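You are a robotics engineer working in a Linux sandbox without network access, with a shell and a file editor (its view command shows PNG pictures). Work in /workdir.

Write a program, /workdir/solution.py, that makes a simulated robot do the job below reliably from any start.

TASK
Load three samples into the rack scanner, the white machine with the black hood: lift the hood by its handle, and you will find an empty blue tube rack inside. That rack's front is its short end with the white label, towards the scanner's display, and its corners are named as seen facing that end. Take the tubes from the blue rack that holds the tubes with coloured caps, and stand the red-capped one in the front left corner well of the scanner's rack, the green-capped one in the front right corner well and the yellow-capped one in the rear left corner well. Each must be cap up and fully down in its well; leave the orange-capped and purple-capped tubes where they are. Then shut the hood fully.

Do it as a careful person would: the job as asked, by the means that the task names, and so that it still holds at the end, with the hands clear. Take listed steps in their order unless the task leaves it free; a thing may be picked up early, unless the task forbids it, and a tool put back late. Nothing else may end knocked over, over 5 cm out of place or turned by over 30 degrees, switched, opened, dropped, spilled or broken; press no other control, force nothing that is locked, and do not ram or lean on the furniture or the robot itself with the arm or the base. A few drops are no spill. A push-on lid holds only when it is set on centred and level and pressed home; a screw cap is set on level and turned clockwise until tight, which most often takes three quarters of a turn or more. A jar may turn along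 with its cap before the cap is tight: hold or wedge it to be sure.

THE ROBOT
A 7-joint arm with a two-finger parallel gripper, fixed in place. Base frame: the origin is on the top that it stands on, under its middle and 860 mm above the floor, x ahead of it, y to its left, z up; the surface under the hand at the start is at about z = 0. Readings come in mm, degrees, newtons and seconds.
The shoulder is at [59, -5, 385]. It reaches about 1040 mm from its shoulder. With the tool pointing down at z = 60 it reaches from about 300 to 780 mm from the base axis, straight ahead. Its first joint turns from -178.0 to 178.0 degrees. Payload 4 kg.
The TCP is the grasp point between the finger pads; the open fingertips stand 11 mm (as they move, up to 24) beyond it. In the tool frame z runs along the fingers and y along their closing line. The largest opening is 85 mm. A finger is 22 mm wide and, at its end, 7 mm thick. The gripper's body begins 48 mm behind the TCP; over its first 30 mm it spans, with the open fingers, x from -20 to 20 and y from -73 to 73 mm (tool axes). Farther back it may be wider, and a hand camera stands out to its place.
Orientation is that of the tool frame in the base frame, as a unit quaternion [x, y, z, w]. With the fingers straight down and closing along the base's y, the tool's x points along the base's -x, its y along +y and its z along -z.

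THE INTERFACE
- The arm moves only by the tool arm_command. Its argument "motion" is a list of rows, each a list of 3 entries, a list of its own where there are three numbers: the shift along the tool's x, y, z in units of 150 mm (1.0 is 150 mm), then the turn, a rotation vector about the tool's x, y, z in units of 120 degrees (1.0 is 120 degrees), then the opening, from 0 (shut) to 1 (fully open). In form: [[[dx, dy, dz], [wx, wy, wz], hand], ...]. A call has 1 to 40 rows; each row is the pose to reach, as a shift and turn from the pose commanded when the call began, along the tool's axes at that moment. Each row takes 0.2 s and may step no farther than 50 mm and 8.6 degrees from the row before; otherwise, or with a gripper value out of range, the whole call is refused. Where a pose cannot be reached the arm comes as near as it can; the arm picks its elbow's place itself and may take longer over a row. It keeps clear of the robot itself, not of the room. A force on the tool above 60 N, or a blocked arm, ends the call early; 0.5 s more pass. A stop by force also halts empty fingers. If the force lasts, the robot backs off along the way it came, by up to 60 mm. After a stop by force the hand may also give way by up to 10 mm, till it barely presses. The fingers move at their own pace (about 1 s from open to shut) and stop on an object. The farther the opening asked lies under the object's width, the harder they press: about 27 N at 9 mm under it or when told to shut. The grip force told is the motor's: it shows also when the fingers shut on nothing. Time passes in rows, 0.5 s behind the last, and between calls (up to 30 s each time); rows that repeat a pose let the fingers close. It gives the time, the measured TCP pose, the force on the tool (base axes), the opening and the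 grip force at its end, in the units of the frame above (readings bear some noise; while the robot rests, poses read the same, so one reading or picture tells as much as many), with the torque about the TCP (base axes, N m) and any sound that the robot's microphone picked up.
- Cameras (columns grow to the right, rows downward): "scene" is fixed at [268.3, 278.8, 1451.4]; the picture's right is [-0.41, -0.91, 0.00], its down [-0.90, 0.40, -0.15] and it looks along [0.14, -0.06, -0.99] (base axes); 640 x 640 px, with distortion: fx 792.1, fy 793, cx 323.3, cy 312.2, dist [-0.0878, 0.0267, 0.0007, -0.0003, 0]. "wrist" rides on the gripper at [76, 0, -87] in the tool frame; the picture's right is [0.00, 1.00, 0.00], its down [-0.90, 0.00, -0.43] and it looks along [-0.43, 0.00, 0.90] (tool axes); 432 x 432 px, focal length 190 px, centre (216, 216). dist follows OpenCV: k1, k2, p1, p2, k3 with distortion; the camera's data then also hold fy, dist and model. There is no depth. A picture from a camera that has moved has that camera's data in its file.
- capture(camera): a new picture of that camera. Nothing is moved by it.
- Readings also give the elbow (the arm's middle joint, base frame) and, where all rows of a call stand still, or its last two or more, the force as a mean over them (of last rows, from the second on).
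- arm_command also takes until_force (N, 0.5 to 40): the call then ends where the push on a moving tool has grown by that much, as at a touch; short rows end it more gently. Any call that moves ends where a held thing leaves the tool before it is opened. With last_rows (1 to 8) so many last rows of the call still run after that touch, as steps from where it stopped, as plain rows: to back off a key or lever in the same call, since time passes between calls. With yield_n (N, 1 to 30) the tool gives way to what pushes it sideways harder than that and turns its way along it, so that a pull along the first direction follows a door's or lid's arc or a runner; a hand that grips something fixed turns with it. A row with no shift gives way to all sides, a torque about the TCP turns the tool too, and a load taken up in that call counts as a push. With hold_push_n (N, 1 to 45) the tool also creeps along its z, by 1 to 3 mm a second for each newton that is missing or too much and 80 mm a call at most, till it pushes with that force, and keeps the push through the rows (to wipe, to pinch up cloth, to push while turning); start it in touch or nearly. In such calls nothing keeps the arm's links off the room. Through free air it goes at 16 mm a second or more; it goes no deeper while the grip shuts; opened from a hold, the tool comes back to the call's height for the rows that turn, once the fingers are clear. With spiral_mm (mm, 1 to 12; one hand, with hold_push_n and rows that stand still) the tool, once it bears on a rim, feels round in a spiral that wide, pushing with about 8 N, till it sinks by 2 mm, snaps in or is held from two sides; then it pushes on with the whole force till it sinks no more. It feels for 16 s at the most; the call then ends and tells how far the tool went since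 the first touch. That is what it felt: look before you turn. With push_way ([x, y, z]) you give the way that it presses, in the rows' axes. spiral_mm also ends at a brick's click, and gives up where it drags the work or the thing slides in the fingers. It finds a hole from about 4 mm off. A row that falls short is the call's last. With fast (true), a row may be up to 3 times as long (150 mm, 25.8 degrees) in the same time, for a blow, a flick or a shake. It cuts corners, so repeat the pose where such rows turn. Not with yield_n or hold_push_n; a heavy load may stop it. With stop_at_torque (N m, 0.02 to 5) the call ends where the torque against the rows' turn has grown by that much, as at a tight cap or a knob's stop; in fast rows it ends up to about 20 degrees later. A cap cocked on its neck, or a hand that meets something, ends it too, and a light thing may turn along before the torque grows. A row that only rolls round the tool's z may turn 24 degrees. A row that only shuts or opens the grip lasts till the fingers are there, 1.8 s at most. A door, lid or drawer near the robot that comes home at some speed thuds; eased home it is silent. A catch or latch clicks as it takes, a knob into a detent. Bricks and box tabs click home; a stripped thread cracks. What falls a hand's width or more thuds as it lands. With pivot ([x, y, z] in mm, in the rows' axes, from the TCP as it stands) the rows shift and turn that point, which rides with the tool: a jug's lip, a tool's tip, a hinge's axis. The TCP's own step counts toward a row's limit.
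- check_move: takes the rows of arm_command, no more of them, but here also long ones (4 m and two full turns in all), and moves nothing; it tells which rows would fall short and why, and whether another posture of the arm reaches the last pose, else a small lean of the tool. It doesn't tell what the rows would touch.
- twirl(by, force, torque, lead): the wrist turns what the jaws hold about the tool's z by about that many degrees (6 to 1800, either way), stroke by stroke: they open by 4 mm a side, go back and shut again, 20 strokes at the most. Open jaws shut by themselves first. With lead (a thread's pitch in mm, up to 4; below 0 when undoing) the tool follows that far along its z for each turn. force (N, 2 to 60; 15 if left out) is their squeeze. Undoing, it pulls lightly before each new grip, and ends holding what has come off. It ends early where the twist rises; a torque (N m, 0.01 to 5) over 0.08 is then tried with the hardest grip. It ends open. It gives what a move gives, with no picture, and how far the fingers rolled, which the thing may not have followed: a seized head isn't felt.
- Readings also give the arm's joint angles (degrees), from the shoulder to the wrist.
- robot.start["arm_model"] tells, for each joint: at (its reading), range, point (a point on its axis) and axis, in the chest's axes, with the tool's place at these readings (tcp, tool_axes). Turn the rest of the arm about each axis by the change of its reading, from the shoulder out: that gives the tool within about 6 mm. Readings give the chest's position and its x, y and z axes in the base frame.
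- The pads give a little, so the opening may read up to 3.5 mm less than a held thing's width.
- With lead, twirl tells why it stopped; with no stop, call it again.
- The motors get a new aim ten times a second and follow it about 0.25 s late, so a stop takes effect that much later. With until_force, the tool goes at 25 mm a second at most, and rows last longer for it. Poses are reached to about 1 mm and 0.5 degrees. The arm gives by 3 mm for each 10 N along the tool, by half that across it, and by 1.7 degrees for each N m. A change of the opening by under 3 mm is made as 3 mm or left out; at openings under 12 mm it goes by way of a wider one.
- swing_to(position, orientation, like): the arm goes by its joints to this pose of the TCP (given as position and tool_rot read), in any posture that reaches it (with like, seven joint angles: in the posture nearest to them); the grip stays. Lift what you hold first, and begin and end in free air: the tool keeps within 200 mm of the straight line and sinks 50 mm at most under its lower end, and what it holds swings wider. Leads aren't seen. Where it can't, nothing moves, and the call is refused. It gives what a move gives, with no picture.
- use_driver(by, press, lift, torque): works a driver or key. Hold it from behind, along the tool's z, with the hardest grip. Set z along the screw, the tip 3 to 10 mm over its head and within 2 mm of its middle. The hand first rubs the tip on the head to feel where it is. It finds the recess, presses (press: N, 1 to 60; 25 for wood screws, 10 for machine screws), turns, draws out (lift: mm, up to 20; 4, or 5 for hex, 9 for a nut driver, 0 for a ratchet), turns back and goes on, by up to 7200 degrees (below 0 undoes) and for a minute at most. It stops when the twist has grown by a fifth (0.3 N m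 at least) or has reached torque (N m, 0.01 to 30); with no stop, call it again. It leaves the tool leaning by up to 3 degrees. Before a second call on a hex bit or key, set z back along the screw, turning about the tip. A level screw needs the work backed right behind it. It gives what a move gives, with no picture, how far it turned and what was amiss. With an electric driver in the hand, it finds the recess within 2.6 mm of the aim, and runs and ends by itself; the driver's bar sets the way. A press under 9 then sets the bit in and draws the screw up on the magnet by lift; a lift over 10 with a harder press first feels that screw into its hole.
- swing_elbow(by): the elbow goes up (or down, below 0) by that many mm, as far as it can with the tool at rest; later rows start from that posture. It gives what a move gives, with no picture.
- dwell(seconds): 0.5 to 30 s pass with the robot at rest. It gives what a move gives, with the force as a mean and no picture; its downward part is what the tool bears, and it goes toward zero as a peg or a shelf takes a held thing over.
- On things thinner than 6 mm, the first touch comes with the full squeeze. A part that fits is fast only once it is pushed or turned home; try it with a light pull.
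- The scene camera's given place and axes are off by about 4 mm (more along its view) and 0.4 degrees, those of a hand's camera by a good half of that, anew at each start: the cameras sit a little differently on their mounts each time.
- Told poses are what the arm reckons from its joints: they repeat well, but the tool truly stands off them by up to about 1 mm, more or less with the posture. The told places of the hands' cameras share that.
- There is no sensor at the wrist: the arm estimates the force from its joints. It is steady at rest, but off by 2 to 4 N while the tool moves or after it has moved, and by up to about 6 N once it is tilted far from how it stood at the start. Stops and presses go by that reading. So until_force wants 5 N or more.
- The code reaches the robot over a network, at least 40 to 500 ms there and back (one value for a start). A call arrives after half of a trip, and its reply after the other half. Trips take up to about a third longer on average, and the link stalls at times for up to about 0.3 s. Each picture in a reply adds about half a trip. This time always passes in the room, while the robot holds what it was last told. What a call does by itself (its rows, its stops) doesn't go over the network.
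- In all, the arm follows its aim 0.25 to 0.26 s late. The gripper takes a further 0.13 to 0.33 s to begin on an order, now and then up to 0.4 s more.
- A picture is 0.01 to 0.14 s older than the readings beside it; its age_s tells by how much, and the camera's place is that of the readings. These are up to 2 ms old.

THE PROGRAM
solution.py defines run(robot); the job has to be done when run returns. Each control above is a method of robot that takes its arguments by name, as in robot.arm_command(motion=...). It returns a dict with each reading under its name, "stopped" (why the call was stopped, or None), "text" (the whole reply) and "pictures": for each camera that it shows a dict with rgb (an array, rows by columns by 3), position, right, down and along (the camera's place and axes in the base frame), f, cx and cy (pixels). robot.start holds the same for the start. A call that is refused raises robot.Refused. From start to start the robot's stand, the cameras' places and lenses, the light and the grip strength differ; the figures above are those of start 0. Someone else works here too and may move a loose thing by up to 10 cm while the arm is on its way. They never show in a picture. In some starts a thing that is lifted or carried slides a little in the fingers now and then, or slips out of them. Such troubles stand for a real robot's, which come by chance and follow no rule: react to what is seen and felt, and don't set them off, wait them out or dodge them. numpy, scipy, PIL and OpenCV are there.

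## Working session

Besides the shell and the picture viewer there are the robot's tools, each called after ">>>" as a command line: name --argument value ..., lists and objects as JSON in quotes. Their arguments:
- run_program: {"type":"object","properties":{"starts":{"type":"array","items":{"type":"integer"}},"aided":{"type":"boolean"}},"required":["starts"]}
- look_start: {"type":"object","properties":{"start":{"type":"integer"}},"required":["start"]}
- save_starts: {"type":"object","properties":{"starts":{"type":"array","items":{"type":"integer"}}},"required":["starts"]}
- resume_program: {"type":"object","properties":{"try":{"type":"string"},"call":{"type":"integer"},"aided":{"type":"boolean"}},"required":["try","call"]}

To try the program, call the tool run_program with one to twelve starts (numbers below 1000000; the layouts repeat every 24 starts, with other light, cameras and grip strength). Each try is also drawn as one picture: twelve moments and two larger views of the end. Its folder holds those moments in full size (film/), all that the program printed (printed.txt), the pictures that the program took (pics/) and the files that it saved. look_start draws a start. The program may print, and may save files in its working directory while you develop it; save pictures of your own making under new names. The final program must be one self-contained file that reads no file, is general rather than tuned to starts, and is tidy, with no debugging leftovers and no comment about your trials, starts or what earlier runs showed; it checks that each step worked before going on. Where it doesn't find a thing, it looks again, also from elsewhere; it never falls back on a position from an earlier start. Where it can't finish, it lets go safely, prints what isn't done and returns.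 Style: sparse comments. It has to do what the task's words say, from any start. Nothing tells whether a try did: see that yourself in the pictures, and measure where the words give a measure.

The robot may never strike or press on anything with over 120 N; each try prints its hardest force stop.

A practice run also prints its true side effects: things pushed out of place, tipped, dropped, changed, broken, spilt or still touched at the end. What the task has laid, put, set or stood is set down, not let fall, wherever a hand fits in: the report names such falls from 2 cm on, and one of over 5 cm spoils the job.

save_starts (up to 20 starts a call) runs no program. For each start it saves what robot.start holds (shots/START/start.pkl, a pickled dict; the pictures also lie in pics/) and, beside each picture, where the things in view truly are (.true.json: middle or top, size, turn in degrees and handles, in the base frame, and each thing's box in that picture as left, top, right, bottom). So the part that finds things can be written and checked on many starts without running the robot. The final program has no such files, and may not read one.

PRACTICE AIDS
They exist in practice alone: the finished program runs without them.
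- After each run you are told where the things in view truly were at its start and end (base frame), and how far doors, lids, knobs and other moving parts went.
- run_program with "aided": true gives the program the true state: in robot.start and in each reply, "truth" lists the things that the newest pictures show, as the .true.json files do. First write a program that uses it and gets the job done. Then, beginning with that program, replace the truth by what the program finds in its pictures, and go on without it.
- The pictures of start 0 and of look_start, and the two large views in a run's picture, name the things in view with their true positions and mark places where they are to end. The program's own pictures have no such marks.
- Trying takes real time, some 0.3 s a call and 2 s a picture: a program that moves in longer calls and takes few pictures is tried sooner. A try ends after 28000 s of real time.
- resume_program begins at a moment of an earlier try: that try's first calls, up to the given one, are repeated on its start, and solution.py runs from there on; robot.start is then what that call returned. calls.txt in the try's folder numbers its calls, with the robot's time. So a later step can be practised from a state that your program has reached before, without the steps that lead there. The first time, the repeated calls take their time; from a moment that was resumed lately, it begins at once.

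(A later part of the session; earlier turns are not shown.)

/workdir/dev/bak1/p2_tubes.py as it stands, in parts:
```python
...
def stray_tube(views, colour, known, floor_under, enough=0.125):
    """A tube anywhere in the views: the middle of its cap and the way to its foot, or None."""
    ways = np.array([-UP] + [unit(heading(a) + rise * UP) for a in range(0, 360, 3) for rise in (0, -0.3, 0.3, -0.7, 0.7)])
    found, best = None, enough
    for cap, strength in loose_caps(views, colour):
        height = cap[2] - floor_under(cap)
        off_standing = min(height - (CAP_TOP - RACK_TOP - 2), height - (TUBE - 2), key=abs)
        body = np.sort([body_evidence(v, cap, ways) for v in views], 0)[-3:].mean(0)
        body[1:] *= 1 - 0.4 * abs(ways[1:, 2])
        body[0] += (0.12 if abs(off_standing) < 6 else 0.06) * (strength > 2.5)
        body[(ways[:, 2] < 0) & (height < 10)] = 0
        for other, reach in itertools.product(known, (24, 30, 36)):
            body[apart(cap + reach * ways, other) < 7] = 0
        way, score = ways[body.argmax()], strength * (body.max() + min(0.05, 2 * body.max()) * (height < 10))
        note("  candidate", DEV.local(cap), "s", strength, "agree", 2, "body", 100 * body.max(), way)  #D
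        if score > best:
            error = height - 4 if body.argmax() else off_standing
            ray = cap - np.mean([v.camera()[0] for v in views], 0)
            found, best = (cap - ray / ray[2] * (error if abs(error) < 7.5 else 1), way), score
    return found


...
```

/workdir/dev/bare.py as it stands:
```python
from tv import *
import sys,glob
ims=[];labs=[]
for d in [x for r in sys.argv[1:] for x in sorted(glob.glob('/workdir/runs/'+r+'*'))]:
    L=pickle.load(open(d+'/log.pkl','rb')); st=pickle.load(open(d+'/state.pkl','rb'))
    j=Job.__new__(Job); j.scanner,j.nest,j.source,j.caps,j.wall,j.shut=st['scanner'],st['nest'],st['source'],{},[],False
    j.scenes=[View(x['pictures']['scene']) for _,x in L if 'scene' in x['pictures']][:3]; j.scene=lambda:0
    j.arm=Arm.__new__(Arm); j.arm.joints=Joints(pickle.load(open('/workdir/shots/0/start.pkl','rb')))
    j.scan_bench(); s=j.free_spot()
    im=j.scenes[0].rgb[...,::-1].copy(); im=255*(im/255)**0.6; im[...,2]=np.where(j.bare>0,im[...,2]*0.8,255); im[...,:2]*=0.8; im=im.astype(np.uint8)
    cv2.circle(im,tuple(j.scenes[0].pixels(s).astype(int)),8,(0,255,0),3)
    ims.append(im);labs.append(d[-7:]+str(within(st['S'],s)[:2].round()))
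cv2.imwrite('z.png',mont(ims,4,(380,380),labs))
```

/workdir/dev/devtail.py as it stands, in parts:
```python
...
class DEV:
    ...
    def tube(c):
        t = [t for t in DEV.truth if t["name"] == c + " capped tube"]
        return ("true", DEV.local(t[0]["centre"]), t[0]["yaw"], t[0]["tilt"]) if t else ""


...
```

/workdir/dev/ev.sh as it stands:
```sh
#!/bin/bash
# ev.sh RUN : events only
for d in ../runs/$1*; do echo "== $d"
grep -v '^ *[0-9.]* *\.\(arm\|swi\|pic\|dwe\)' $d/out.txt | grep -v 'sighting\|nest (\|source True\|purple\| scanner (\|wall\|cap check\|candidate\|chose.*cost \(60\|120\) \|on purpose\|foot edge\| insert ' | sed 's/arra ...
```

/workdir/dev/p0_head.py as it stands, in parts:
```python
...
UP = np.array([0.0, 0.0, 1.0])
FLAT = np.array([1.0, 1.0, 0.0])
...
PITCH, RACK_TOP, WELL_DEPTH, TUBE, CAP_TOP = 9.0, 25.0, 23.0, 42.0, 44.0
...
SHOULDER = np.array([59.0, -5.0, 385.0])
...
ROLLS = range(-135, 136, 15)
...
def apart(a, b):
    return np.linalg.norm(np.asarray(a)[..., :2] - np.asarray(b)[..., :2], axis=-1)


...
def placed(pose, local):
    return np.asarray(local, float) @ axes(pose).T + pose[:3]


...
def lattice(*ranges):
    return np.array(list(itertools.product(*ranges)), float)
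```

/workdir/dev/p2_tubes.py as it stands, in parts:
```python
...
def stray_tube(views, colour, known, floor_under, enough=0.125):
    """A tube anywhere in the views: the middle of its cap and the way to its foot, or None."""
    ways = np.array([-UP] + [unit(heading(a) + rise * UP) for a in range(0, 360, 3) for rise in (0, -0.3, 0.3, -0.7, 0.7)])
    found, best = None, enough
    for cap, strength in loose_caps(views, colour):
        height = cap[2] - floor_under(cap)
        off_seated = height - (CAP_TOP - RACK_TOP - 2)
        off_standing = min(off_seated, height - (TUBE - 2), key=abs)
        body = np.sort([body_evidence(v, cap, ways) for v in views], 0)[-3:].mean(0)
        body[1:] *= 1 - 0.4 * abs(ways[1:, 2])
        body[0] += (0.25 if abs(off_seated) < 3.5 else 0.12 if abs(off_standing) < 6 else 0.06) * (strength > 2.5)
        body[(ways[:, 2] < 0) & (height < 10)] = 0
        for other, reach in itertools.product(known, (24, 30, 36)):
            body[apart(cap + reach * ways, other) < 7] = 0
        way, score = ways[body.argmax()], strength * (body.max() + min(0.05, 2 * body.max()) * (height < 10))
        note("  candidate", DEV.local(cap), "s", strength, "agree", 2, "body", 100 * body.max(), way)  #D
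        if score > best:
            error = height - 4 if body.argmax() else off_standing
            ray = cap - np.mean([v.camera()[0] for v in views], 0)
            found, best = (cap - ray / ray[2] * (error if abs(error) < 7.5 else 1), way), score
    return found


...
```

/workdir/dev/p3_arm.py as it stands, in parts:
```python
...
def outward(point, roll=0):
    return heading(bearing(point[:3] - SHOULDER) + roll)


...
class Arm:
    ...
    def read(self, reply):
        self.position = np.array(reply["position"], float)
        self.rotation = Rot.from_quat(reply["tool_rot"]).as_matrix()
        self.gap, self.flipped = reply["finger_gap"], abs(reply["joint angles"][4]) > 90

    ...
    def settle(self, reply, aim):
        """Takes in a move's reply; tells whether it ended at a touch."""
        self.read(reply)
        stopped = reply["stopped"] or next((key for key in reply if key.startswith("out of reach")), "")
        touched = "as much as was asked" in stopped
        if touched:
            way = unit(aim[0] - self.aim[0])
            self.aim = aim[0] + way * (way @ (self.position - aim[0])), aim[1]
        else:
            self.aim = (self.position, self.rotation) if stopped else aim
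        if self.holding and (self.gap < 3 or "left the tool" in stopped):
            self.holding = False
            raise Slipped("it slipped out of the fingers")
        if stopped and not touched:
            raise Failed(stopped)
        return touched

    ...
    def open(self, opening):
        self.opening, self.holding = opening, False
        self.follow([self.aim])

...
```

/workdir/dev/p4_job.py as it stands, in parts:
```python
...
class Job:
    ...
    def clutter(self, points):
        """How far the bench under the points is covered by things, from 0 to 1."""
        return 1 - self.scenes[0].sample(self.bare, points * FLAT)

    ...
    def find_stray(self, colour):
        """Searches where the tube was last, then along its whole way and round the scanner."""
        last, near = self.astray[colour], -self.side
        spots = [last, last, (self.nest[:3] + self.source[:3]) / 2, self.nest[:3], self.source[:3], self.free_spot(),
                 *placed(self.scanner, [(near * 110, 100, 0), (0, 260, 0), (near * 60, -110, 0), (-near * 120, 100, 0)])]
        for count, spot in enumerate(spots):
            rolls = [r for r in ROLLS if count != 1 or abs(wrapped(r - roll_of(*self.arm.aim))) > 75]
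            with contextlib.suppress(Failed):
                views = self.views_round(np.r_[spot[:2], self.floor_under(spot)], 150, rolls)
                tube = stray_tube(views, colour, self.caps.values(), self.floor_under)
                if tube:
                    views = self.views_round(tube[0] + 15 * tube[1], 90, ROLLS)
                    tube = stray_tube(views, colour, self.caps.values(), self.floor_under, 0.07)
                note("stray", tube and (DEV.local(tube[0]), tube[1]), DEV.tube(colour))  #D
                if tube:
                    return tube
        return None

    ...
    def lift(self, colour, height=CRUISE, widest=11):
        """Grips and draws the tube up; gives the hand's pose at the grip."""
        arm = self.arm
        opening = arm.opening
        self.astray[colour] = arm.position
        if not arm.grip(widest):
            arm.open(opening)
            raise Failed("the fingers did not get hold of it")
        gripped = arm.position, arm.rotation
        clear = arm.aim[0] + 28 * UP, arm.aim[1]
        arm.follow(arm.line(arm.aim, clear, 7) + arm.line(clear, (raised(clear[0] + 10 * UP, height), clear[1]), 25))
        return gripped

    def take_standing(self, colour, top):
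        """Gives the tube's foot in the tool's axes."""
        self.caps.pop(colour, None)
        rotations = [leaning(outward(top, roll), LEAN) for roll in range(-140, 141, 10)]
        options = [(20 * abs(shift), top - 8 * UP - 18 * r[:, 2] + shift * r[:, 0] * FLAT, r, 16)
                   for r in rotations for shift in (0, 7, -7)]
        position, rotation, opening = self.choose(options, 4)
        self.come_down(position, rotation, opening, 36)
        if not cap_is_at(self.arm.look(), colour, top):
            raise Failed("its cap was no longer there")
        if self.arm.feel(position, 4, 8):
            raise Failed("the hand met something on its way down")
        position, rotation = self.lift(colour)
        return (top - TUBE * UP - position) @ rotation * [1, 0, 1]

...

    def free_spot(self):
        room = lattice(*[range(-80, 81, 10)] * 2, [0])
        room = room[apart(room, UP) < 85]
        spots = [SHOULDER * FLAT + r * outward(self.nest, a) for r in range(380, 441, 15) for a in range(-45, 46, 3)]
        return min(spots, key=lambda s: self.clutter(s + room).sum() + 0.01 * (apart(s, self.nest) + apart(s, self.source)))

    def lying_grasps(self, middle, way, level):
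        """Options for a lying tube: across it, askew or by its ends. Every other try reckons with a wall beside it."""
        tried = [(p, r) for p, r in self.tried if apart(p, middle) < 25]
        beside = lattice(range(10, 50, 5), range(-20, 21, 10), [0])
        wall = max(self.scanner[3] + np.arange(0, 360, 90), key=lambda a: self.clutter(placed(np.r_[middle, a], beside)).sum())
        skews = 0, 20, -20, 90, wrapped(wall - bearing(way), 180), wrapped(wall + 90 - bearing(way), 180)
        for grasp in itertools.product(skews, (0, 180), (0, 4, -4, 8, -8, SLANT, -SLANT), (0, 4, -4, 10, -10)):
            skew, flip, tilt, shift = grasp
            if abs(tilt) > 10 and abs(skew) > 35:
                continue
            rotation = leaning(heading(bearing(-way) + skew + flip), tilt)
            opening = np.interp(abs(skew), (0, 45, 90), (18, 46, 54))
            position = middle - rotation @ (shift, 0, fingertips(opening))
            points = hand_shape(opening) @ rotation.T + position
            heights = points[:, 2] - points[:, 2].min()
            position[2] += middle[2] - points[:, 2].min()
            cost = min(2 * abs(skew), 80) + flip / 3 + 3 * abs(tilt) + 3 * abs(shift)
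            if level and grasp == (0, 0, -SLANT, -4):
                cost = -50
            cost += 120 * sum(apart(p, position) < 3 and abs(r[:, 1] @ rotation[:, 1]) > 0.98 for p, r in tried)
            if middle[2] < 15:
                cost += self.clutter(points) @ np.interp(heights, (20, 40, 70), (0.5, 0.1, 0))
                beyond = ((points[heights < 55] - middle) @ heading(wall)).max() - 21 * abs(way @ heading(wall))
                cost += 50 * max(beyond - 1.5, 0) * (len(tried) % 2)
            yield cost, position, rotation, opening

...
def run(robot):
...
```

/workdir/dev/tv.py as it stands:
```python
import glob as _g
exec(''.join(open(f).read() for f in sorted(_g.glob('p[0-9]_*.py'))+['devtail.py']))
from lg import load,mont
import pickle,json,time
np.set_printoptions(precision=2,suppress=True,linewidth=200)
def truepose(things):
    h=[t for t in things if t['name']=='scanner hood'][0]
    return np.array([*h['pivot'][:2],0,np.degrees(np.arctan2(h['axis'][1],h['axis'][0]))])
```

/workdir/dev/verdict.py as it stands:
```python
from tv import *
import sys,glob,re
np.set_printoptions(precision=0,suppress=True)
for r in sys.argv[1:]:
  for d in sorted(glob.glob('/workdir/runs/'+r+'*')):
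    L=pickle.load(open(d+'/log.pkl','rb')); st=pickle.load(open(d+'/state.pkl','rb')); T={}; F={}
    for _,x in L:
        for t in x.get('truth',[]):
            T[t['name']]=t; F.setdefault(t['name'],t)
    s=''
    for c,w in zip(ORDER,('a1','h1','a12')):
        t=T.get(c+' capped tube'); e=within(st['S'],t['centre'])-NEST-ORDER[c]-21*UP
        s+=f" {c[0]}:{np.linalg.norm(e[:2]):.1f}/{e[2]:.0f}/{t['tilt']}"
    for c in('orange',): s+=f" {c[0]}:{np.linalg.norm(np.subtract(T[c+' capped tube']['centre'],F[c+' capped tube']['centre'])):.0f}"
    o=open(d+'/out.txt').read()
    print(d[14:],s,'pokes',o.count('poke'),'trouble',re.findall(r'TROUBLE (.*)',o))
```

```bash
cd /workdir/dev && python verdict.py 023 | cut -c1-62; ./ev.sh 023 | grep -v "chose.* 16 tilt 15\| hood \|poke 0. 0. .*sunk 2[0-9]" | awk '/stray None/{n++; if(n>1) next} !/stray None/{n=0} {print}' | sed 's/the hand met something on its way down/MET/; s/it slipped out of the fingers/SLIP/; s/the fingers did not get hold of it/NOHOLD/'
```

```text
023_start20  r:1.3/0/0 g:2.0/0/0 y:1.3/0/0 o:0 pokes 3 trouble
023_start24  r:1.7/0/0 g:1.1/0/0 y:1.7/0/0 o:0 pokes 3 trouble
023_start25  r:1.6/0/0 g:1.6/0/0 y:1.6/0/0 o:0 pokes 3 trouble
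023_start27  r:466.6/-74/0 g:0.4/0/0 y:0.4/0/0 o:3 pokes 2 tro
023_start28  r:0.7/0/0 g:1.6/0/0 y:0.7/0/0 o:1 pokes 3 trouble
023_start34  r:0.7/0/0 g:1.6/0/0 y:0.7/0/0 o:0 pokes 3 trouble
== ../runs/023_start20
 129.8 DROP red carry -307.2 -13.6 159.3
 154.9 stray -309.8 -17.1 40.  -0. -0. -1. 'true' -309.7 -17.  19.  154.0 0
 222.9 DROP green edge -90.7 91.6 164.6
 248.6 stray -123.7 53.8 4.  -0.2 1.  0.  'true' -110.3 70.7 4.  -173.0 89
 248.6 chose -119.5 59.6 30.1 roll -110.01 cost -49.92 91.39 crowd 4.34 18.0 tilt -20.0
 263.8 touch down -0.07
 289.6 poke 0. 0. -0.2 0.3 sunk 13.27 of 13.32
 336.8 DROP yellow edge -34.9 92.8 163.3
 361.7 stray -48.1 89.4 76.  -0.7 -0.7 0.  'true' -70.7 90.5 78.  -45.0 87
 361.7 chose -67.1 90.4 99.8 roll 8.83 cost 0.0 9.53 crowd 0 18.0 tilt 0.0
 373.9 touch down 1.84
 421.3 stray -207.1 274.4 4.  -0.6 -0.8 0.  'true' -228.4 270.8 4.  -36.0 89
 421.3 chose -214.2 273.7 30.1 roll -1.47 cost -50.0 -35.85 crowd 0 18.0 tilt -20.0
 438.9 touch down -0.07
 459.1 poke 0. 0. 0. 0.2 sunk 12.96 of 13.16
== ../runs/023_start24
 123.8 DROP red source -386.8 -49.8 141.5
 145.7 stray -395.  -43.2 63.5 -0.9 -0.5 0.  'true' -395.3 -43.1 44.  -138.0 0
 145.7 chose -410.2 -39.2 88.5 roll 36.52 cost 24.0 54.16 crowd 0 18.0 tilt -8.0
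 163.2 touch down -6.04
 167.4 TROUBLE NOHOLD -410.1 -39.2 79.4
 190.8 stray -394.5 -43.5 64.7 -0. -0. -1. 
 252.4 DROP green carry -267.8 -11.7 155.9
 274.9 stray -341.7 -29.4 4.  0.4 0.9 0.  'true' -321.7 -21.9 4.  158.0 89
 274.9 chose -322.8 -21. 28.4 roll -116.83 cost 15.99 38.74 crowd 0 18.0 tilt 4.0
 287.6 touch down 0.85
 335.1 stray -212.3 -5.7 4.  -1. 0. 0. 'true' -228.4 9.2 4.  1.0 89
 335.1 chose -217.4 -0.6 30.1 roll -16.41 cost -50.0 -38.82 crowd 0 18.0 tilt -20.0
 350.4 touch down 6.73
 350.4 TROUBLE MET -217. -0.4 32.8
 377.8 stray -212.1 -5.3 4.  -1. 0. 0. 'true' -228.4 9.2 4.  1.0 89
 377.8 chose -225.6 6.6 25.9 roll -62.26 cost 92.0 95.0 crowd 0 46.1 tilt -4.0
 390.2 touch down 0.79
 417.7 stray -230.5 -2.5 4.  -0.7 0.7 0.  'true' -229.8 19.1 4.  43.0 89
 417.7 chose -230.5 4.6 30.1 roll -61.19 cost -50.0 -47.72 crowd 0 18.0 tilt -20.0
 429.9 touch down 1.23
 440.2 TROUBLE SLIP -103.7 113.1 115.2
 464.6 stray -120.2 79.2 4.  0.2 1.  0.  'true' -101.8 89.1 4.  -15.0 89
 464.6 chose -114.2 83.1 30.1 roll -132.23 cost -49.94 -31.84 crowd 0 18.0 tilt -20.0
 479.2 touch down 1.23
 499.7 poke 0. 0. -0.1 -0.4 sunk 13.97 of 14.0
 545.4 DROP yellow nest  22.6 53.1 161.3
 570.8 stray  6.5 86.5 116.  -0. -0. -1. 
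== ../runs/023_start25
 123.8 DROP red carry -351.9 -23.5 162.6
 147.9 stray -374.5 -36.2 40.  -0.5 -0.9 0.  'true' -375. -36. 19. -100.0 0
 147.9 chose -383.2 -53.2 63.7 roll 102.98 cost 0.0 43.0 crowd 0 18.0 tilt 0.0
 170.1 touch down -6.04
 174.1 TROUBLE NOHOLD -383. -52.8 54.9
 194.9 stray -374.8 -36.8 40.  -0. -0. -1. 
 268.8 DROP green carry -250.9 6.7 157.3
 292.6 stray -282.9 25.8 4.   0.9 -0.5 0.  'true' -265. 14. 4. 57.0 89
 292.6 chose -266.4 16.3 27.7 roll -6.04 cost 60.7 74.38 crowd 0 18.0 tilt 0.0
 309.7 touch down 0.66
 354.2 stray -332.2 61.  4.  -0.7 -0.7 0.  'true' -347. 45. 4. -45.0 89
 354.2 chose -337. 55.8 30.1 roll 70.86 cost -49.93 -15.66 crowd 0 18.0 tilt -20.0
 374.7 touch down 0.43
 395.3 poke 0. 0. 0.1 0.2 sunk 13.81 of 13.73
 441.7 DROP yellow nest  13. 62.3 161.6
 464.6 stray  10.7 71.5 139.  -0. -0. -1. 'true'  11. 71. 118. -82.0 0
== ../runs/023_start27
 135.2 DROP red nest  18.8 127.7 161.1
 147.6 stray None 
 308.3 DROP green carry -366.6 -38.2 158.2
 331.6 stray -362.8 -75.1 4.  -0.9 0.5 0.  'true' -368.4 -54.4 4.  -121.0 89
 331.6 chose -364.6 -68.2 30.1 roll -26.17 cost -41.7 70.78 crowd 3.25 18.0 tilt -20.0
 349.0 touch down 0.13
 369.8 poke 0. 0.  0.2 -0.3 sunk 13.51 of 13.23
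 416.8 DROP yellow edge -82. 91.6 164.6
 440.3 stray -86.3 89.3 40.  -0. -0. -1. 'true' -85.6 88.4 19.  42.0 0
 486.2 stray None 
== ../runs/023_start28
 115.3 TROUBLE SLIP -252. 11. 159.
 126.6 stray None 'true' -302. 160. 4. -125.0 89
 175.3 REFUSED swing_to it found no way there; nothing moved
 185.7 REFUSED swing_to it found no way there; nothing moved
 193.8 stray -315.  142.9 4.  -0.8 0.6 0.  'true' -302. 160. 4. -125.0 89
 193.8 chose -310.8 148.7 30.1 roll -125.7 cost -50.0 -34.88 crowd 0 18.0 tilt -20.0
 210.2 touch down 0.53
 231.1 poke 0. 0. -0. 0.4 sunk 13.54 of 13.32
 267.6 DROP green source -462.9 -51.6 132.3
 287.6 stray -464.9 -44.6 65.  -0. -0. -1. 'true' -465. -45. 44. -109.0 0
 341.5 DROP yellow carry -297.3 -4.2 159.3
 362.0 stray -323.7 -18.1 40.  -0. -0. -1. 'true' -323. -18. 19. 1.0 0
== ../runs/023_start34
 126.6 TROUBLE SLIP -293.4 -7. 159.8
 153.7 stray None 
 188.6 stray -267.4 145.6 4.   1.  -0.2 0.  'true' -273. 124. 4. -14.0 89
 188.6 chose -268.8 138.6 30.1 roll 79.46 cost -45.79 -43.13 crowd 0 18.0 tilt -20.0
 198.2 touch down 35.83
 198.2 TROUBLE MET -269.5 138.9 61.9
 211.1 stray None 'true' -273. 124. 4. -14.0 89
 276.4 REFUSED swing_to it found no way there; nothing moved
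 288.8 REFUSED swing_to it found no way there; nothing moved
 298.8 stray -267.1 144.8 4.   1.  -0.3 0.  'true' -273. 124. 4. -14.0 89
 298.8 chose -283.4 126.4 25.  roll 3.23 cost 122.0 146.23 crowd 0 51.29 tilt 4.0
 318.1 touch down 0.97
 353.4 stray -247.  149.3 4.   0.7 -0.7 0.  'true' -263. 134. 4. -57.0 89
 353.4 chose -274.1 124.9 30.1 roll 45.11 cost 90.39 98.27 crowd 0 18.0 tilt 20.0
 366.8 touch down 0.93
 388.3 REFUSED swing_to it found no way there; nothing moved
 394.8 REFUSED swing_to it found no way there; nothing moved
 418.1 stray -306.1 42.9 4.  -0.2 -1.  0.  'true' -328. 48. 4. -103.0 89
 418.1 chose -313.1 44.3 30.1 roll 1.57 cost -50.0 -35.25 crowd 0 18.0 tilt -20.0
 435.6 touch down 0.93
 456.6 poke 0. 0. -0.2 -0.1 sunk 13.52 of 13.36
 498.2 DROP green carry -366.3 -23.9 160.1
 523.7 stray -391.2 -38.2 64.7 -0. -0. -1. 'true' -391. -38. 44. -76.0 0
 583.8 TROUBLE SLIP -298.7 -6.9 159.9
 609.4 stray -308.6 3.4 4.   1.  -0.3 0.  'true' -313. -17. 4. -104.0 89
 609.4 chose -310.5 -3.5 30.1 roll 94.16 cost -50.0 -16.85 crowd 0 18.0 tilt -20.0
 629.5 touch down 1.03
 653.6 poke 0. 0. 0.2 0.2 sunk 13.28 of 13.26
```

```bash
cd /workdir/dev && python - <<'E'
s=open('p2_tubes.py').read()
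s=s.replace('''        off_seated = height - (CAP_TOP - RACK_TOP - 2)
        off_standing = min(off_seated, height - (TUBE - 2), key=abs)
''','''        off_standing = min(height - (CAP_TOP - RACK_TOP - 2), height - (TUBE - 2), key=abs)
''')
s=s.replace("body[0] += (0.25 if abs(off_seated) < 3.5 else 0.12 if abs(off_standing) < 6 else 0.06) * (strength > 2.5)","body[0] += np.interp(off_standing, (-6, -1, 3, 9), (0.06, 0.2, 0.2, 0.06)) * (strength > 2.5)")
open('p2_tubes.py','w').write(s)
s=open('p4_job.py').read()
old=s[s.index('        """Searches where the tube was last'):s.index('            rolls = [r for r in ROLLS')]
new='''        """Searches where the tube was last, from two sides, then ever farther from there."""
        last = self.astray[colour]
        spots = [self.nest[:3], self.source[:3], *(SHOULDER + 330 * outward(self.nest, a) for a in (-55, -15, 25)),
                 *(SHOULDER + 520 * outward(self.nest, a) for a in (-22, 0, 22)),
                 *placed(self.scanner, [(0, 270, 0), (-self.side * 60, -110, 0), (self.side * 120, 100, 0)])]
        for count, spot in enumerate([last, last] + sorted(spots, key=lambda s: apart(s, last))):
'''
s=s.replace(old,new)
s=s.replace('''                if tube:
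                    return tube
''','''                if tube:
                    self.astray[colour] = tube[0]
                    return tube
''')
old=s[s.index('    def free_spot'):s.index('    def lying_grasps')]
new='''    def free_spot(self):
        """A bare place on the bench, towards the front where no cords run."""
        room = lattice(*[range(-80, 81, 10)] * 2, [0])
        room, front = room[apart(room, UP) < 85], placed(self.scanner, (-self.side * 300, 180, 0))
        spots = [SHOULDER * FLAT + r * outward(self.nest, a) for r in range(380, 441, 15) for a in range(-45, 46, 3)]
        return min(spots, key=lambda s: self.clutter(s + room).sum() + 0.1 * apart(s, front))

'''
s=s.replace(old,new)
open('p4_job.py','w').write(s)
E
python bare.py 019 && grep -h -B1 "^ *\(145.7\|147.9\) stray" ../runs/023_start2[45]/out.txt | cut -c1-100; grep -h -B1 REFUSED ../runs/023_start{28,34}/out.txt | grep chose | cut -c1-90; python groups.py FALSE,BAD 016 017 019 022 023 | cut -c1-130
```

```text
 145.7   candidate [-394.8  -43.2   64.5] s 6.74 agree 2 body 26.93 [-0.9 -0.5  0. ]
 145.7 stray (array([-395. ,  -43.2,   63.5]), array([-0.9, -0.5,  0. ])) ('true', array([-395.3,  -
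--
 147.9   candidate [-401.   -90.6   40.5] s 0.9 agree 2 body 20.95 [ 0.3 -0.8 -0.6]
 147.9 stray (array([-374.5,  -36.2,   40. ]), array([-0.5, -0.9,  0. ])) ('true', array([-375.,  -3
 388.3 chose [-369.3  143.7  129.4] roll -72.55 cost 60 74.96 crowd 0 20.8 tilt 15.0
016_start3 17x4 yellow FALSE d0 [ -0.7  98.2 103. ] [-0.16  0.99  0.  ]
016_start5 147x4 green FALSE d0 [-19.1 140.4 102.9] [-0.64 -0.52  0.57]
016_start5 156x4 green FALSE d0 [-18.8 139.8 102.9] [-0.66 -0.48  0.57]
016_start5 206x3 red BAD d358 [-166.2   75.7    4. ] tilt 89 err [ 4.4 19.9  6. ] da 57
016_start8 13x4 yellow FALSE d0 [-400.   -51.4   28.4] [ 0.54 -0.84  0.  ]
016_start8 51x4 red BAD d186 [-399.5  -60.1   35. ] tilt 56 err [-4.4  1.8 13.5] da 41
016_start8 81x4 red BAD d228 [-399.5  -60.1   35. ] tilt 56 err [-2.4  3.   6.5] da 31
016_start8 81x4 yellow FALSE d0 [-400.4  -51.5   28.4] [-0.98 -0.21  0.  ]
016_start8 85x3 yellow FALSE d0 [-399.9  -51.    28.4] [ 0.87 -0.5   0.  ]
019_start21 17x4 yellow FALSE d0 [-265.3   98.8    4. ] [ 0.63 -0.78  0.  ]
019_start21 26x4 yellow FALSE d0 [-265.    98.7    4. ] [ 0.59 -0.81  0.  ]
023_start24 13x4 red BAD d221 [-395.3  -43.1   44. ] tilt 0 err [ 15.1 -14.6  20.5] da 0
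023_start24 17x4 red BAD d198 [-395.3  -43.1   44. ] tilt 0 err [-17.9 -10.4  19.5] da 0
023_start25 13x4 red BAD d226 [-375.  -36.   19.] tilt 0 err [ -9.5 -18.7  20.5] da 0
023_start27 109x4 yellow FALSE d0 [ 22.5  32.4 103. ] [0.74 0.6  0.29]
023_start34 13x4 red BAD d235 [-273.  124.    4.] tilt 89 err [ 227.2 -116.5   37. ] da -37
023_start34 25x4 yellow FALSE d0 [-275.3  114.8    4. ] [-0.97  0.26  0.  ]
023_start34 80x4 green BAD d201 [-391.  -38.   44.] tilt 0 err [19.4 -5.3 21. ] da 0
Counter({'ok0': 473, 'ok': 182, 'MISS': 27, 'FALSE': 10, 'BAD': 8})
```

View /workdir/dev/z.png

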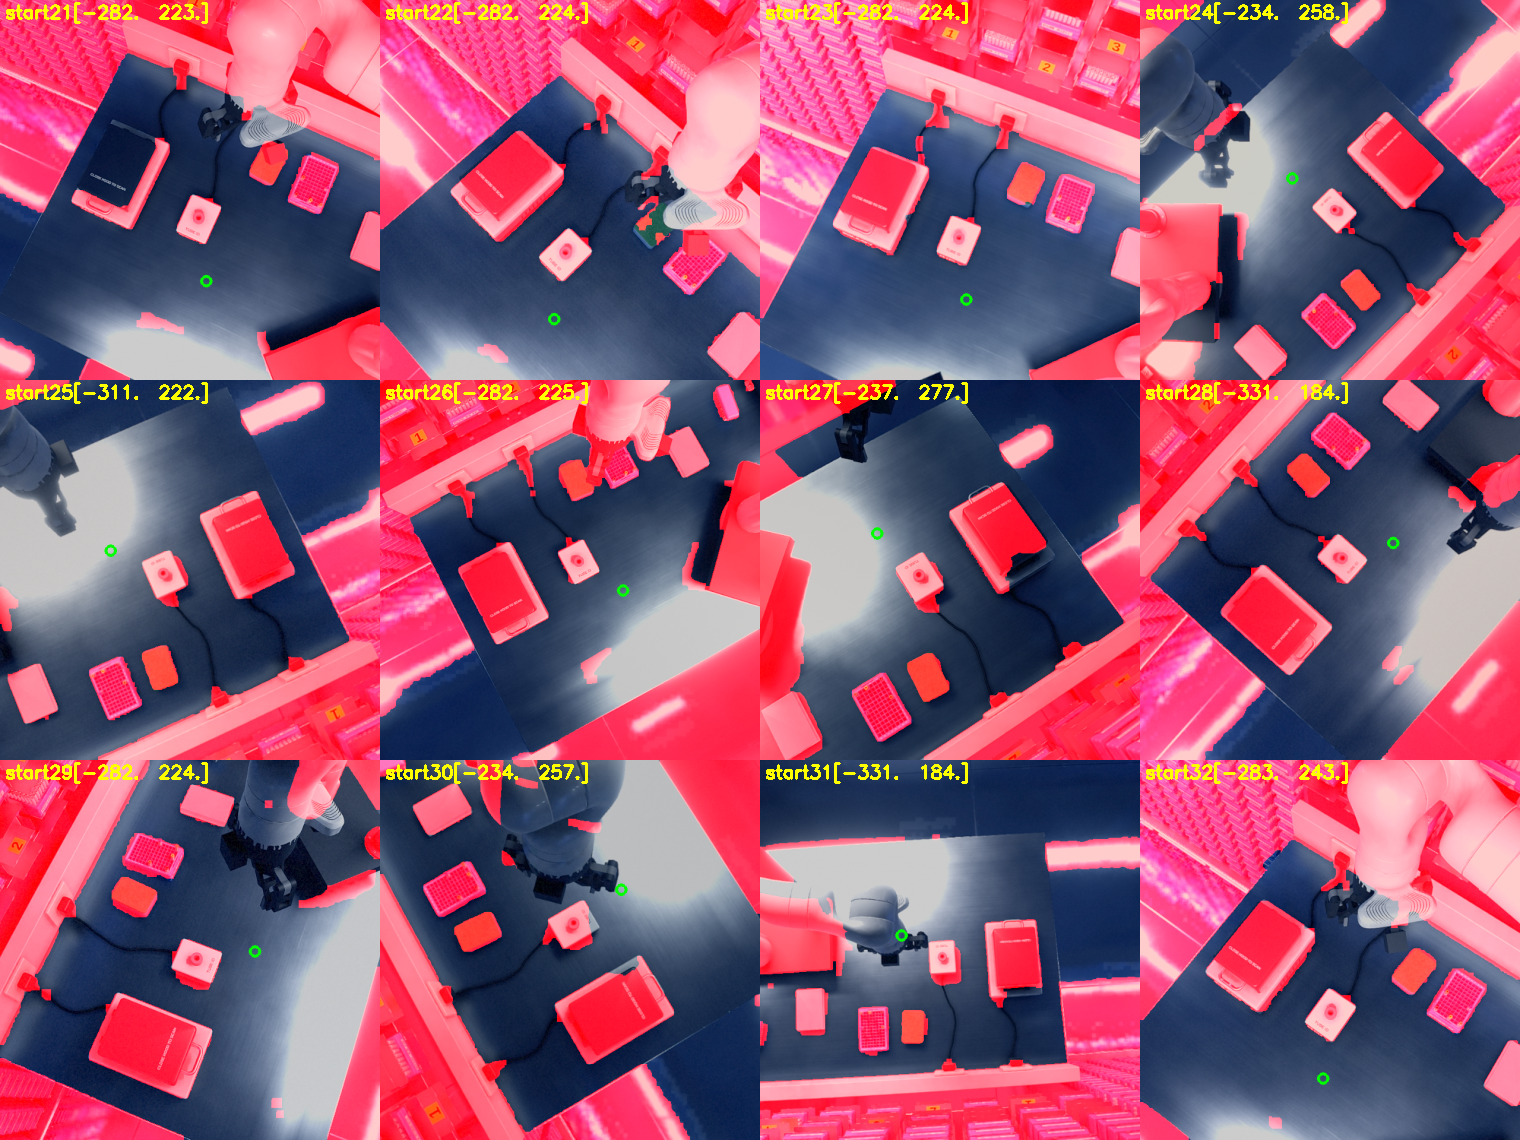

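```bash
cd /workdir/dev; ls; cat build.sh; wc -l p*.py; cat p0_head.py p1_vision.py
```

```text
R.pkl
bak1
bare.py
base0.py
build.sh
cands.pkl
cands.py
crops.py
devtail.py
drops.py
e1.py
e2.py
e3.py
e4.py
e5.py
ev.sh
feet.pkl
feet.py
feet2.py
feet3.py
groups.py
h.py
lean.py
lg.py
m0.png
m1.png
m2.png
m3.png
mont.py
mounts.pkl
old_p2.txt
p0_head.py
p1_vision.py
p2_tubes.py
p3_arm.py
p4_job.py
sc.py
sc2.py
stands.py
t1.py
t10.py
t11.py
t12.py
t2.py
t20.py
t21.py
t3.py
t4.py
t5.py
t6.out
t6.py
t7.py
t8.py
t9.py
tv.py
verdict.py
vis0.py
w0.png
w1.png
win.sh
x1.py
z.png
zoom.py
#!/bin/bash
# build.sh final | dev [extra hook file]
cd /workdir/dev
if [ "$1" = final ]; then cat p[0-9]_*.py | grep -v '#D$' > ../solution.py
else cat p[0-9]_*.py devtail.py $2 > ../solution.py; fi
python -m py_compile ../solution.py && wc -l ../solution.py
   80 p0_head.py
  239 p1_vision.py
  122 p2_tubes.py
  186 p3_arm.py
  544 p4_job.py
 1171 total
"""Opens the rack scanner, stands three colour-capped tubes in its rack and shuts it."""
import contextlib
import itertools

import cv2
import numpy as np
from scipy.ndimage import gaussian_filter1d, map_coordinates
from scipy.optimize import least_squares
from scipy.spatial.transform import Rotation as Rot

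UP = np.array([0.0, 0.0, 1.0])
FLAT = np.array([1.0, 1.0, 0.0])

# Sizes in mm. A pose is (x, y, z, yaw in degrees); a rack's lies under its middle.
PITCH, RACK_TOP, WELL_DEPTH, TUBE, CAP_TOP = 9.0, 25.0, 23.0, 42.0, 44.0
WELLS = np.array([[(i - 3.5) * PITCH, (j - 5.5) * PITCH, 0] for i in range(8) for j in range(12)])

# The scanner's pose lies under its hinge: x to the left as one faces it, y to its front.
DECK_TOP, HOOD_TOP, HOOD_OPEN = 72.0, 131.0, 100.0
HINGE = np.array([0.0, 0.0, 80.0])
HANDLE = np.array([0.0, 194.0, 110.0])
NEST = np.array([0.0, 90.0, 74.0])
ORDER = {"red": (31.5, 49.5, 0), "green": (-31.5, 49.5, 0), "yellow": (31.5, -49.5, 0)}
HUES = {"red": 348, "orange": 16, "yellow": 50, "green": 160, None: 221, "purple": 254}

SHOULDER = np.array([59.0, -5.0, 385.0])
TIP, WRIST = 23.8, 310.0  # from the TCP on to the shut fingertips and back to the wrist
LEAN, SLANT = 15.0, 20.0  # of the hand as it takes a standing tube, or a lying one
ROLLS = range(-135, 136, 15)
CRUISE, LOW_CRUISE = 165.0, 120.0  # TCP heights for passing over things with a tube upright, or level
OVER_HOOD = 340.0


class Failed(Exception):
    pass


class Slipped(Failed):
    pass


def unit(v):
    return np.asarray(v, float) / np.linalg.norm(v)


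def turn(axis, degrees):
    return Rot.from_rotvec(unit(axis) * np.radians(degrees)).as_matrix()


def heading(degrees):
    return np.array([np.cos(np.radians(degrees)), np.sin(np.radians(degrees)), 0.0])


def bearing(v):
    return np.degrees(np.arctan2(v[1], v[0]))


def apart(a, b):
    return np.linalg.norm(np.asarray(a)[..., :2] - np.asarray(b)[..., :2], axis=-1)


def wrapped(degrees, period=360):
    return (degrees + period / 2) % period - period / 2


def axes(pose):
    return np.column_stack([heading(pose[3]), heading(pose[3] + 90), UP])


def placed(pose, local):
    return np.asarray(local, float) @ axes(pose).T + pose[:3]


def within(pose, points):
    return (np.asarray(points, float) - pose[:3]) @ axes(pose)


def lattice(*ranges):
    return np.array(list(itertools.product(*ranges)), float)


# ---------------------------------------------------------------- seeing

def blurred(image, sigma):
    return cv2.GaussianBlur(image, (0, 0), sigma)


class View:
    """A picture; `mount` corrects the told camera by a shift and a turn in its own axes."""

    def __init__(self, pic, mount=None):
        self.pic, self.on_hand = pic, mount is not None
        self.mount = np.zeros(6) if mount is None else mount
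        self.rgb = np.asarray(pic["rgb"], np.float32)
        self.grey, self.blue, self.soft = self.rgb.mean(2), self.rgb[..., 2].copy(), blurred(self.rgb, 1.2)
        self.focal = np.array([pic["f"], pic.get("fy", pic["f"])])
        self.centre = np.array([pic["cx"], pic["cy"]]) - 0.5

    def camera(self, mount=None):
        mount = self.mount if mount is None else mount
        told = np.column_stack([self.pic[k] for k in ("right", "down", "along")])
        return self.pic["position"] + told @ mount[:3], told @ Rot.from_rotvec(np.radians(mount[3:])).as_matrix()

    def pixels(self, points):
        eye, rot = self.camera()
        d = (points - eye) @ rot
        depth = np.maximum(d[..., 2], 1e-3)
        x, y = np.clip(d[..., 0] / depth, -1.3, 1.3), np.clip(d[..., 1] / depth, -1.3, 1.3)
        if "dist" in self.pic:
            k1, k2, p1, p2, k3 = self.pic["dist"]
            r = x * x + y * y
            g = 1 + r * (k1 + r * (k2 + r * k3))
            x, y = x * g + 2 * p1 * x * y + p2 * (r + 2 * x * x), y * g + 2 * p2 * x * y + p1 * (r + 2 * y * y)
        return np.stack([x, y], -1) * self.focal + self.centre

    def shows(self, points):
        u, v = np.moveaxis(self.pixels(points), -1, 0)
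        rows, cols = self.grey.shape
        inside = (u > 1) & (v > 1) & (u < cols - 2) & (v < rows - 2)
        if self.on_hand:
            inside &= v < self.centre[1] + 10 + 0.5 * np.maximum(abs(u - self.centre[0]) - 100, 0)
        return inside

    def sample(self, image, points):
        u, v = np.moveaxis(self.pixels(points), -1, 0)
        if image.ndim == 3:
            return np.stack([map_coordinates(image[..., c], [v, u], order=1) for c in range(3)], -1)
        return map_coordinates(image, [v, u], order=1)

    def sight_line(self, pixel, heights):
        eye, rot = self.camera()
        ray = rot @ np.r_[(pixel - self.centre) / self.focal, 1]
        return eye + np.multiply.outer((heights - eye[2]) / min(ray[2], -0.1), ray)

    def plan(self, image, middle, half, step):
        """The picture laid out on the level plane round `middle`, and that plane's points."""
        ticks = np.arange(-half, half + step, step)
        x, y = np.meshgrid(ticks, ticks)
        points = np.stack([x, y, 0 * x], -1) + middle
        return self.sample(image, points), points


def matches(view, model, middle, half, yaws, avoid):
    """The poses at which the model's top face fits the picture best."""
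    image, points = view.plan(model.tone(view), middle + model.top * UP, half + model.radius, model.step)
    n = int(model.radius / model.step)
    x, y = np.meshgrid(*[np.arange(-n, n + 1) * model.step] * 2)
    image = blurred(image, 0.5)
    best, best_yaw = np.full(image.shape, -1.0), np.zeros(image.shape)
    for yaw in yaws:
        c, s, _ = heading(yaw)
        face, mask = (a.astype(np.float32) for a in model.face(c * x + s * y, c * y - s * x))
        face = (face - face[mask > 0].mean()) * mask
        mean, square = (cv2.filter2D(a, -1, mask / mask.sum()) for a in (image, image * image))
        spread = np.sqrt((np.maximum(square - mean * mean, 0) + 0.2) * mask.sum())
        score = cv2.filter2D(image, -1, face / np.linalg.norm(face)) / spread
        best_yaw[score > best] = yaw
        best = np.maximum(best, score)
    best[~view.shows(points) | (abs(points - middle)[..., :2].max(-1) > half)] = -1
    for other in avoid:
        best[apart(points, other) < model.radius] = -1
    poses = []
    while len(poses) < model.tries and best.max() > 0.3:
        at = np.unravel_index(best.argmax(), best.shape)
        poses.append(np.array([*points[at][:2], middle[2], best_yaw[at]]))
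        best[apart(points, points[at]) < model.spacing] = -1
    return poses


def trace(view, model, pose, reach):
    """Looks across each of the model's lines for it; gives the marks found and their rays."""
    points, normals, kinds, weights = model.marks(within(pose, view.camera()[0]))
    across = np.arange(-reach - 3, reach + 3.01, 0.25)
    along = np.linspace(-2.5, 2.5, 6)[:, None] * np.cross(UP, normals)[:, None, None]
    patch = placed(pose, points[:, None, None] + across[:, None, None] * normals[:, None, None] + along)
    shown = view.shows(patch).all((1, 2))
    profile = view.sample(model.lines(view), patch).mean(2)
    ridge = -gaussian_filter1d(profile, 4 * model.blur, order=2, mode="nearest") * (4 * model.blur) ** 2
    edge = -gaussian_filter1d(profile, 3, order=1, mode="nearest") * 3
    answer = np.where(kinds[:, None] == 0, ridge, edge * kinds[:, None])[:, 12:-12]
    top = answer.argmax(1)
    at = np.clip(top, 1, answer.shape[1] - 2)
    a, b, c = (answer[np.arange(len(at)), at + k] for k in (-1, 0, 1))
    offset = across[12 + at] + 0.125 * (c - a) / np.maximum(2 * b - a - c, 1e-6)
    good = shown & (top == at) & (b > 1 + 0.02 * profile.mean(1))
    eye, rot = view.camera()
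    rays = (placed(pose, points + offset[:, None] * normals) - eye) @ rot
    return points[good], normals[good], weights[good], rays[good], len(points)


def misfit(view, traced, pose, mount=None):
    points, normals, _, rays, _ = traced
    eye, rot = view.camera(mount)
    eye, rays = within(pose, eye), rays @ rot.T @ axes(pose)
    hits = eye + rays * ((points[:, 2] - eye[2]) / rays[:, 2])[:, None]
    return ((hits - points) * normals).sum(1)


def fit(views, model, pose, z_slack, mount_trust=None):
    """Refines a pose; with `mount_trust` also the camera mount that the views share.

    Gives the pose and, for each view, the share of the model's lines that lie where they should.
    """
    first, mount = pose.copy(), views[0].mount
    first_mount = mount.copy()
    for reach in model.reaches:
        traced = [trace(v, model, pose, reach) for v in views]

        def errors(x):
            tried = None if mount_trust is None else x[4:]
            e = np.concatenate([misfit(v, t, x[:4], tried) * t[2] for v, t in zip(views, traced)]) / model.scatter
            priors = [(x[:4] - first) / [50, 50, z_slack, 50]]
            if mount_trust is not None:
                priors.append((x[4:] - first_mount) / mount_trust)
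            return np.concatenate([0.5 * np.sign(e) * np.sqrt(np.log1p(e * e)), *priors])

        x = least_squares(errors, pose if mount_trust is None else np.r_[pose, mount], ftol=1e-6).x
        pose = x[:4]
        if mount_trust is not None:
            mount[:] = x[4:]
    return pose, [np.sum(abs(misfit(v, t, pose)) < 2.5 * model.scatter) / t[4] for v, t in zip(views, traced)]


def locate(view, model, middle, half, yaws=None, avoid=()):
    """The model's pose within `half` of `middle`, or None."""
    found, best = None, model.enough
    for rough in matches(view, model, middle, half, model.yaws if yaws is None else yaws, avoid):
        pose, (share,) = fit([view], model, rough, 4)
        if share > best and model.confirmed(view, pose):
            found, best = pose, share
            if share > 0.85:
                break
    return found


class Rack:
    top, radius, step, spacing, tries, yaws = RACK_TOP, 74, 2.0, 6, 6, np.arange(0, 180, 3)
    blur, scatter, reaches, enough = 0.9, 0.2, (3.5, 2, 1.5), 0.5

    @staticmethod
    def tone(view):
        return np.sqrt(view.blue)

    @staticmethod
    def lines(view):
        return view.blue

    @staticmethod
    def face(x, y):
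        walls = np.maximum(*(np.exp(-wrapped(a, PITCH) ** 2 / 3) for a in (x, y)))
        rim = np.clip(np.maximum(abs(x) - 36, abs(y) - 54) / 2 + 0.7, 0, 1)
        return np.maximum(0.7 * walls, rim), (abs(x) < 39.5) & (abs(y) < 60)

    @staticmethod
    def marks(eye):
        long_walls = lattice(np.arange(-3, 4), np.arange(-5.5, 6), [0]) * PITCH
        cross_walls = lattice(np.arange(-3.5, 4), np.arange(-5, 6), [0]) * PITCH
        normals = np.array([[1.0, 0, 0]] * len(long_walls) + [[0, 1.0, 0]] * len(cross_walls))
        return np.vstack([long_walls, cross_walls]) + RACK_TOP * UP, normals, np.zeros(len(normals)), np.ones(len(normals))

    @staticmethod
    def confirmed(view, pose):
        """On all four sides the last row of wells is dark and the rim beyond it bright."""
        for k, sign in itertools.product((0, 1), (-1, 1)):
            row = WELLS[sign * WELLS[:, k] == WELLS[:, k].max()] + RACK_TOP * UP
            wells, rim = (np.median(view.sample(view.blue, placed(pose, row + np.eye(3)[k] * sign * d))) for d in (0, 6))
            if rim < 1.15 * wells:
                return False
        return True


class Scanner:
    """The shut scanner: a dark hood with one line of white lettering on a white deck."""
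    top, radius, step, spacing, tries, yaws = HOOD_TOP, 165, 3.5, 12, 24, np.arange(0, 360, 4)
    blur, scatter, reaches, enough = 2.5, 0.6, (9, 5, 3), 0.45
    hood, deck, lettering = (59.8, 8.0, 169.3), (75.0, -20.0, 200.0), 130.0

    @staticmethod
    def tone(view):
        return np.sqrt(view.grey)

    @staticmethod
    def lines(view):
        return 16 * np.sqrt(view.grey)

    @classmethod
    def face(cls, x, y):
        side, rear, front = cls.hood
        words = np.exp(-(y - cls.lettering) ** 2 / 16) * np.clip((46 - abs(x)) / 4, 0, 1)
        return words, (abs(x) < side - 4) & (y > rear + 5) & (y < front - 8)

    @classmethod
    def marks(cls, eye):
        def outline(side, rear, front, z, kind):
            rows = [(s * side, y, z, s, 0, 0, kind) for s in (-1, 1) for y in np.arange(rear + 14, front - 13, 8)]
            return rows + [(x, y, z, 0, s, 0, kind) for s, y in ((-1, rear), (1, front))
                           for x in np.linspace(14 - side, side - 14, 14)]

        side, rear, front = cls.hood
        deck = np.array(outline(*cls.deck, DECK_TOP - 1, 1))
        hidden = np.zeros(len(deck), bool)
        for z in (DECK_TOP + 20, HOOD_TOP - 20, HOOD_TOP):
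            p = deck[:, :3] + (eye - deck[:, :3]) * (z - DECK_TOP) / (eye[2] - DECK_TOP)
            hidden |= (abs(p[:, 0]) < side + 3) & (p[:, 1] > rear - 3) & (p[:, 1] < front + 3)
        hood = np.array(outline(*cls.hood, HOOD_TOP - 2, -1))
        facing = ((eye - hood[:, :3]) * hood[:, 3:6]).sum(1) > 5
        words = [(x, cls.lettering, HOOD_TOP, 0, 1, 0, 0) for x in np.linspace(-40, 40, 14)]
        rows = np.vstack([deck[~hidden], hood[~facing], words])
        return rows[:, :3], rows[:, 3:6], rows[:, 6], np.ones(len(rows))

    @classmethod
    def confirmed(cls, view, pose):
        points, normals, kinds, _ = cls.marks(within(pose, view.camera()[0]))
        deck = placed(pose, (points - 3 * normals)[kinds == 1])
        words = placed(pose, points[kinds == 0])
        dark = np.median(view.sample(view.grey, placed(pose, lattice((-40, 0, 40), (40, 75, 110), [HOOD_TOP]))))
        deck = deck[view.shows(deck)]
        return len(deck) > 5 and all(np.median(view.sample(view.grey, p)) > 1.5 * dark + 10 for p in (deck, words))
```

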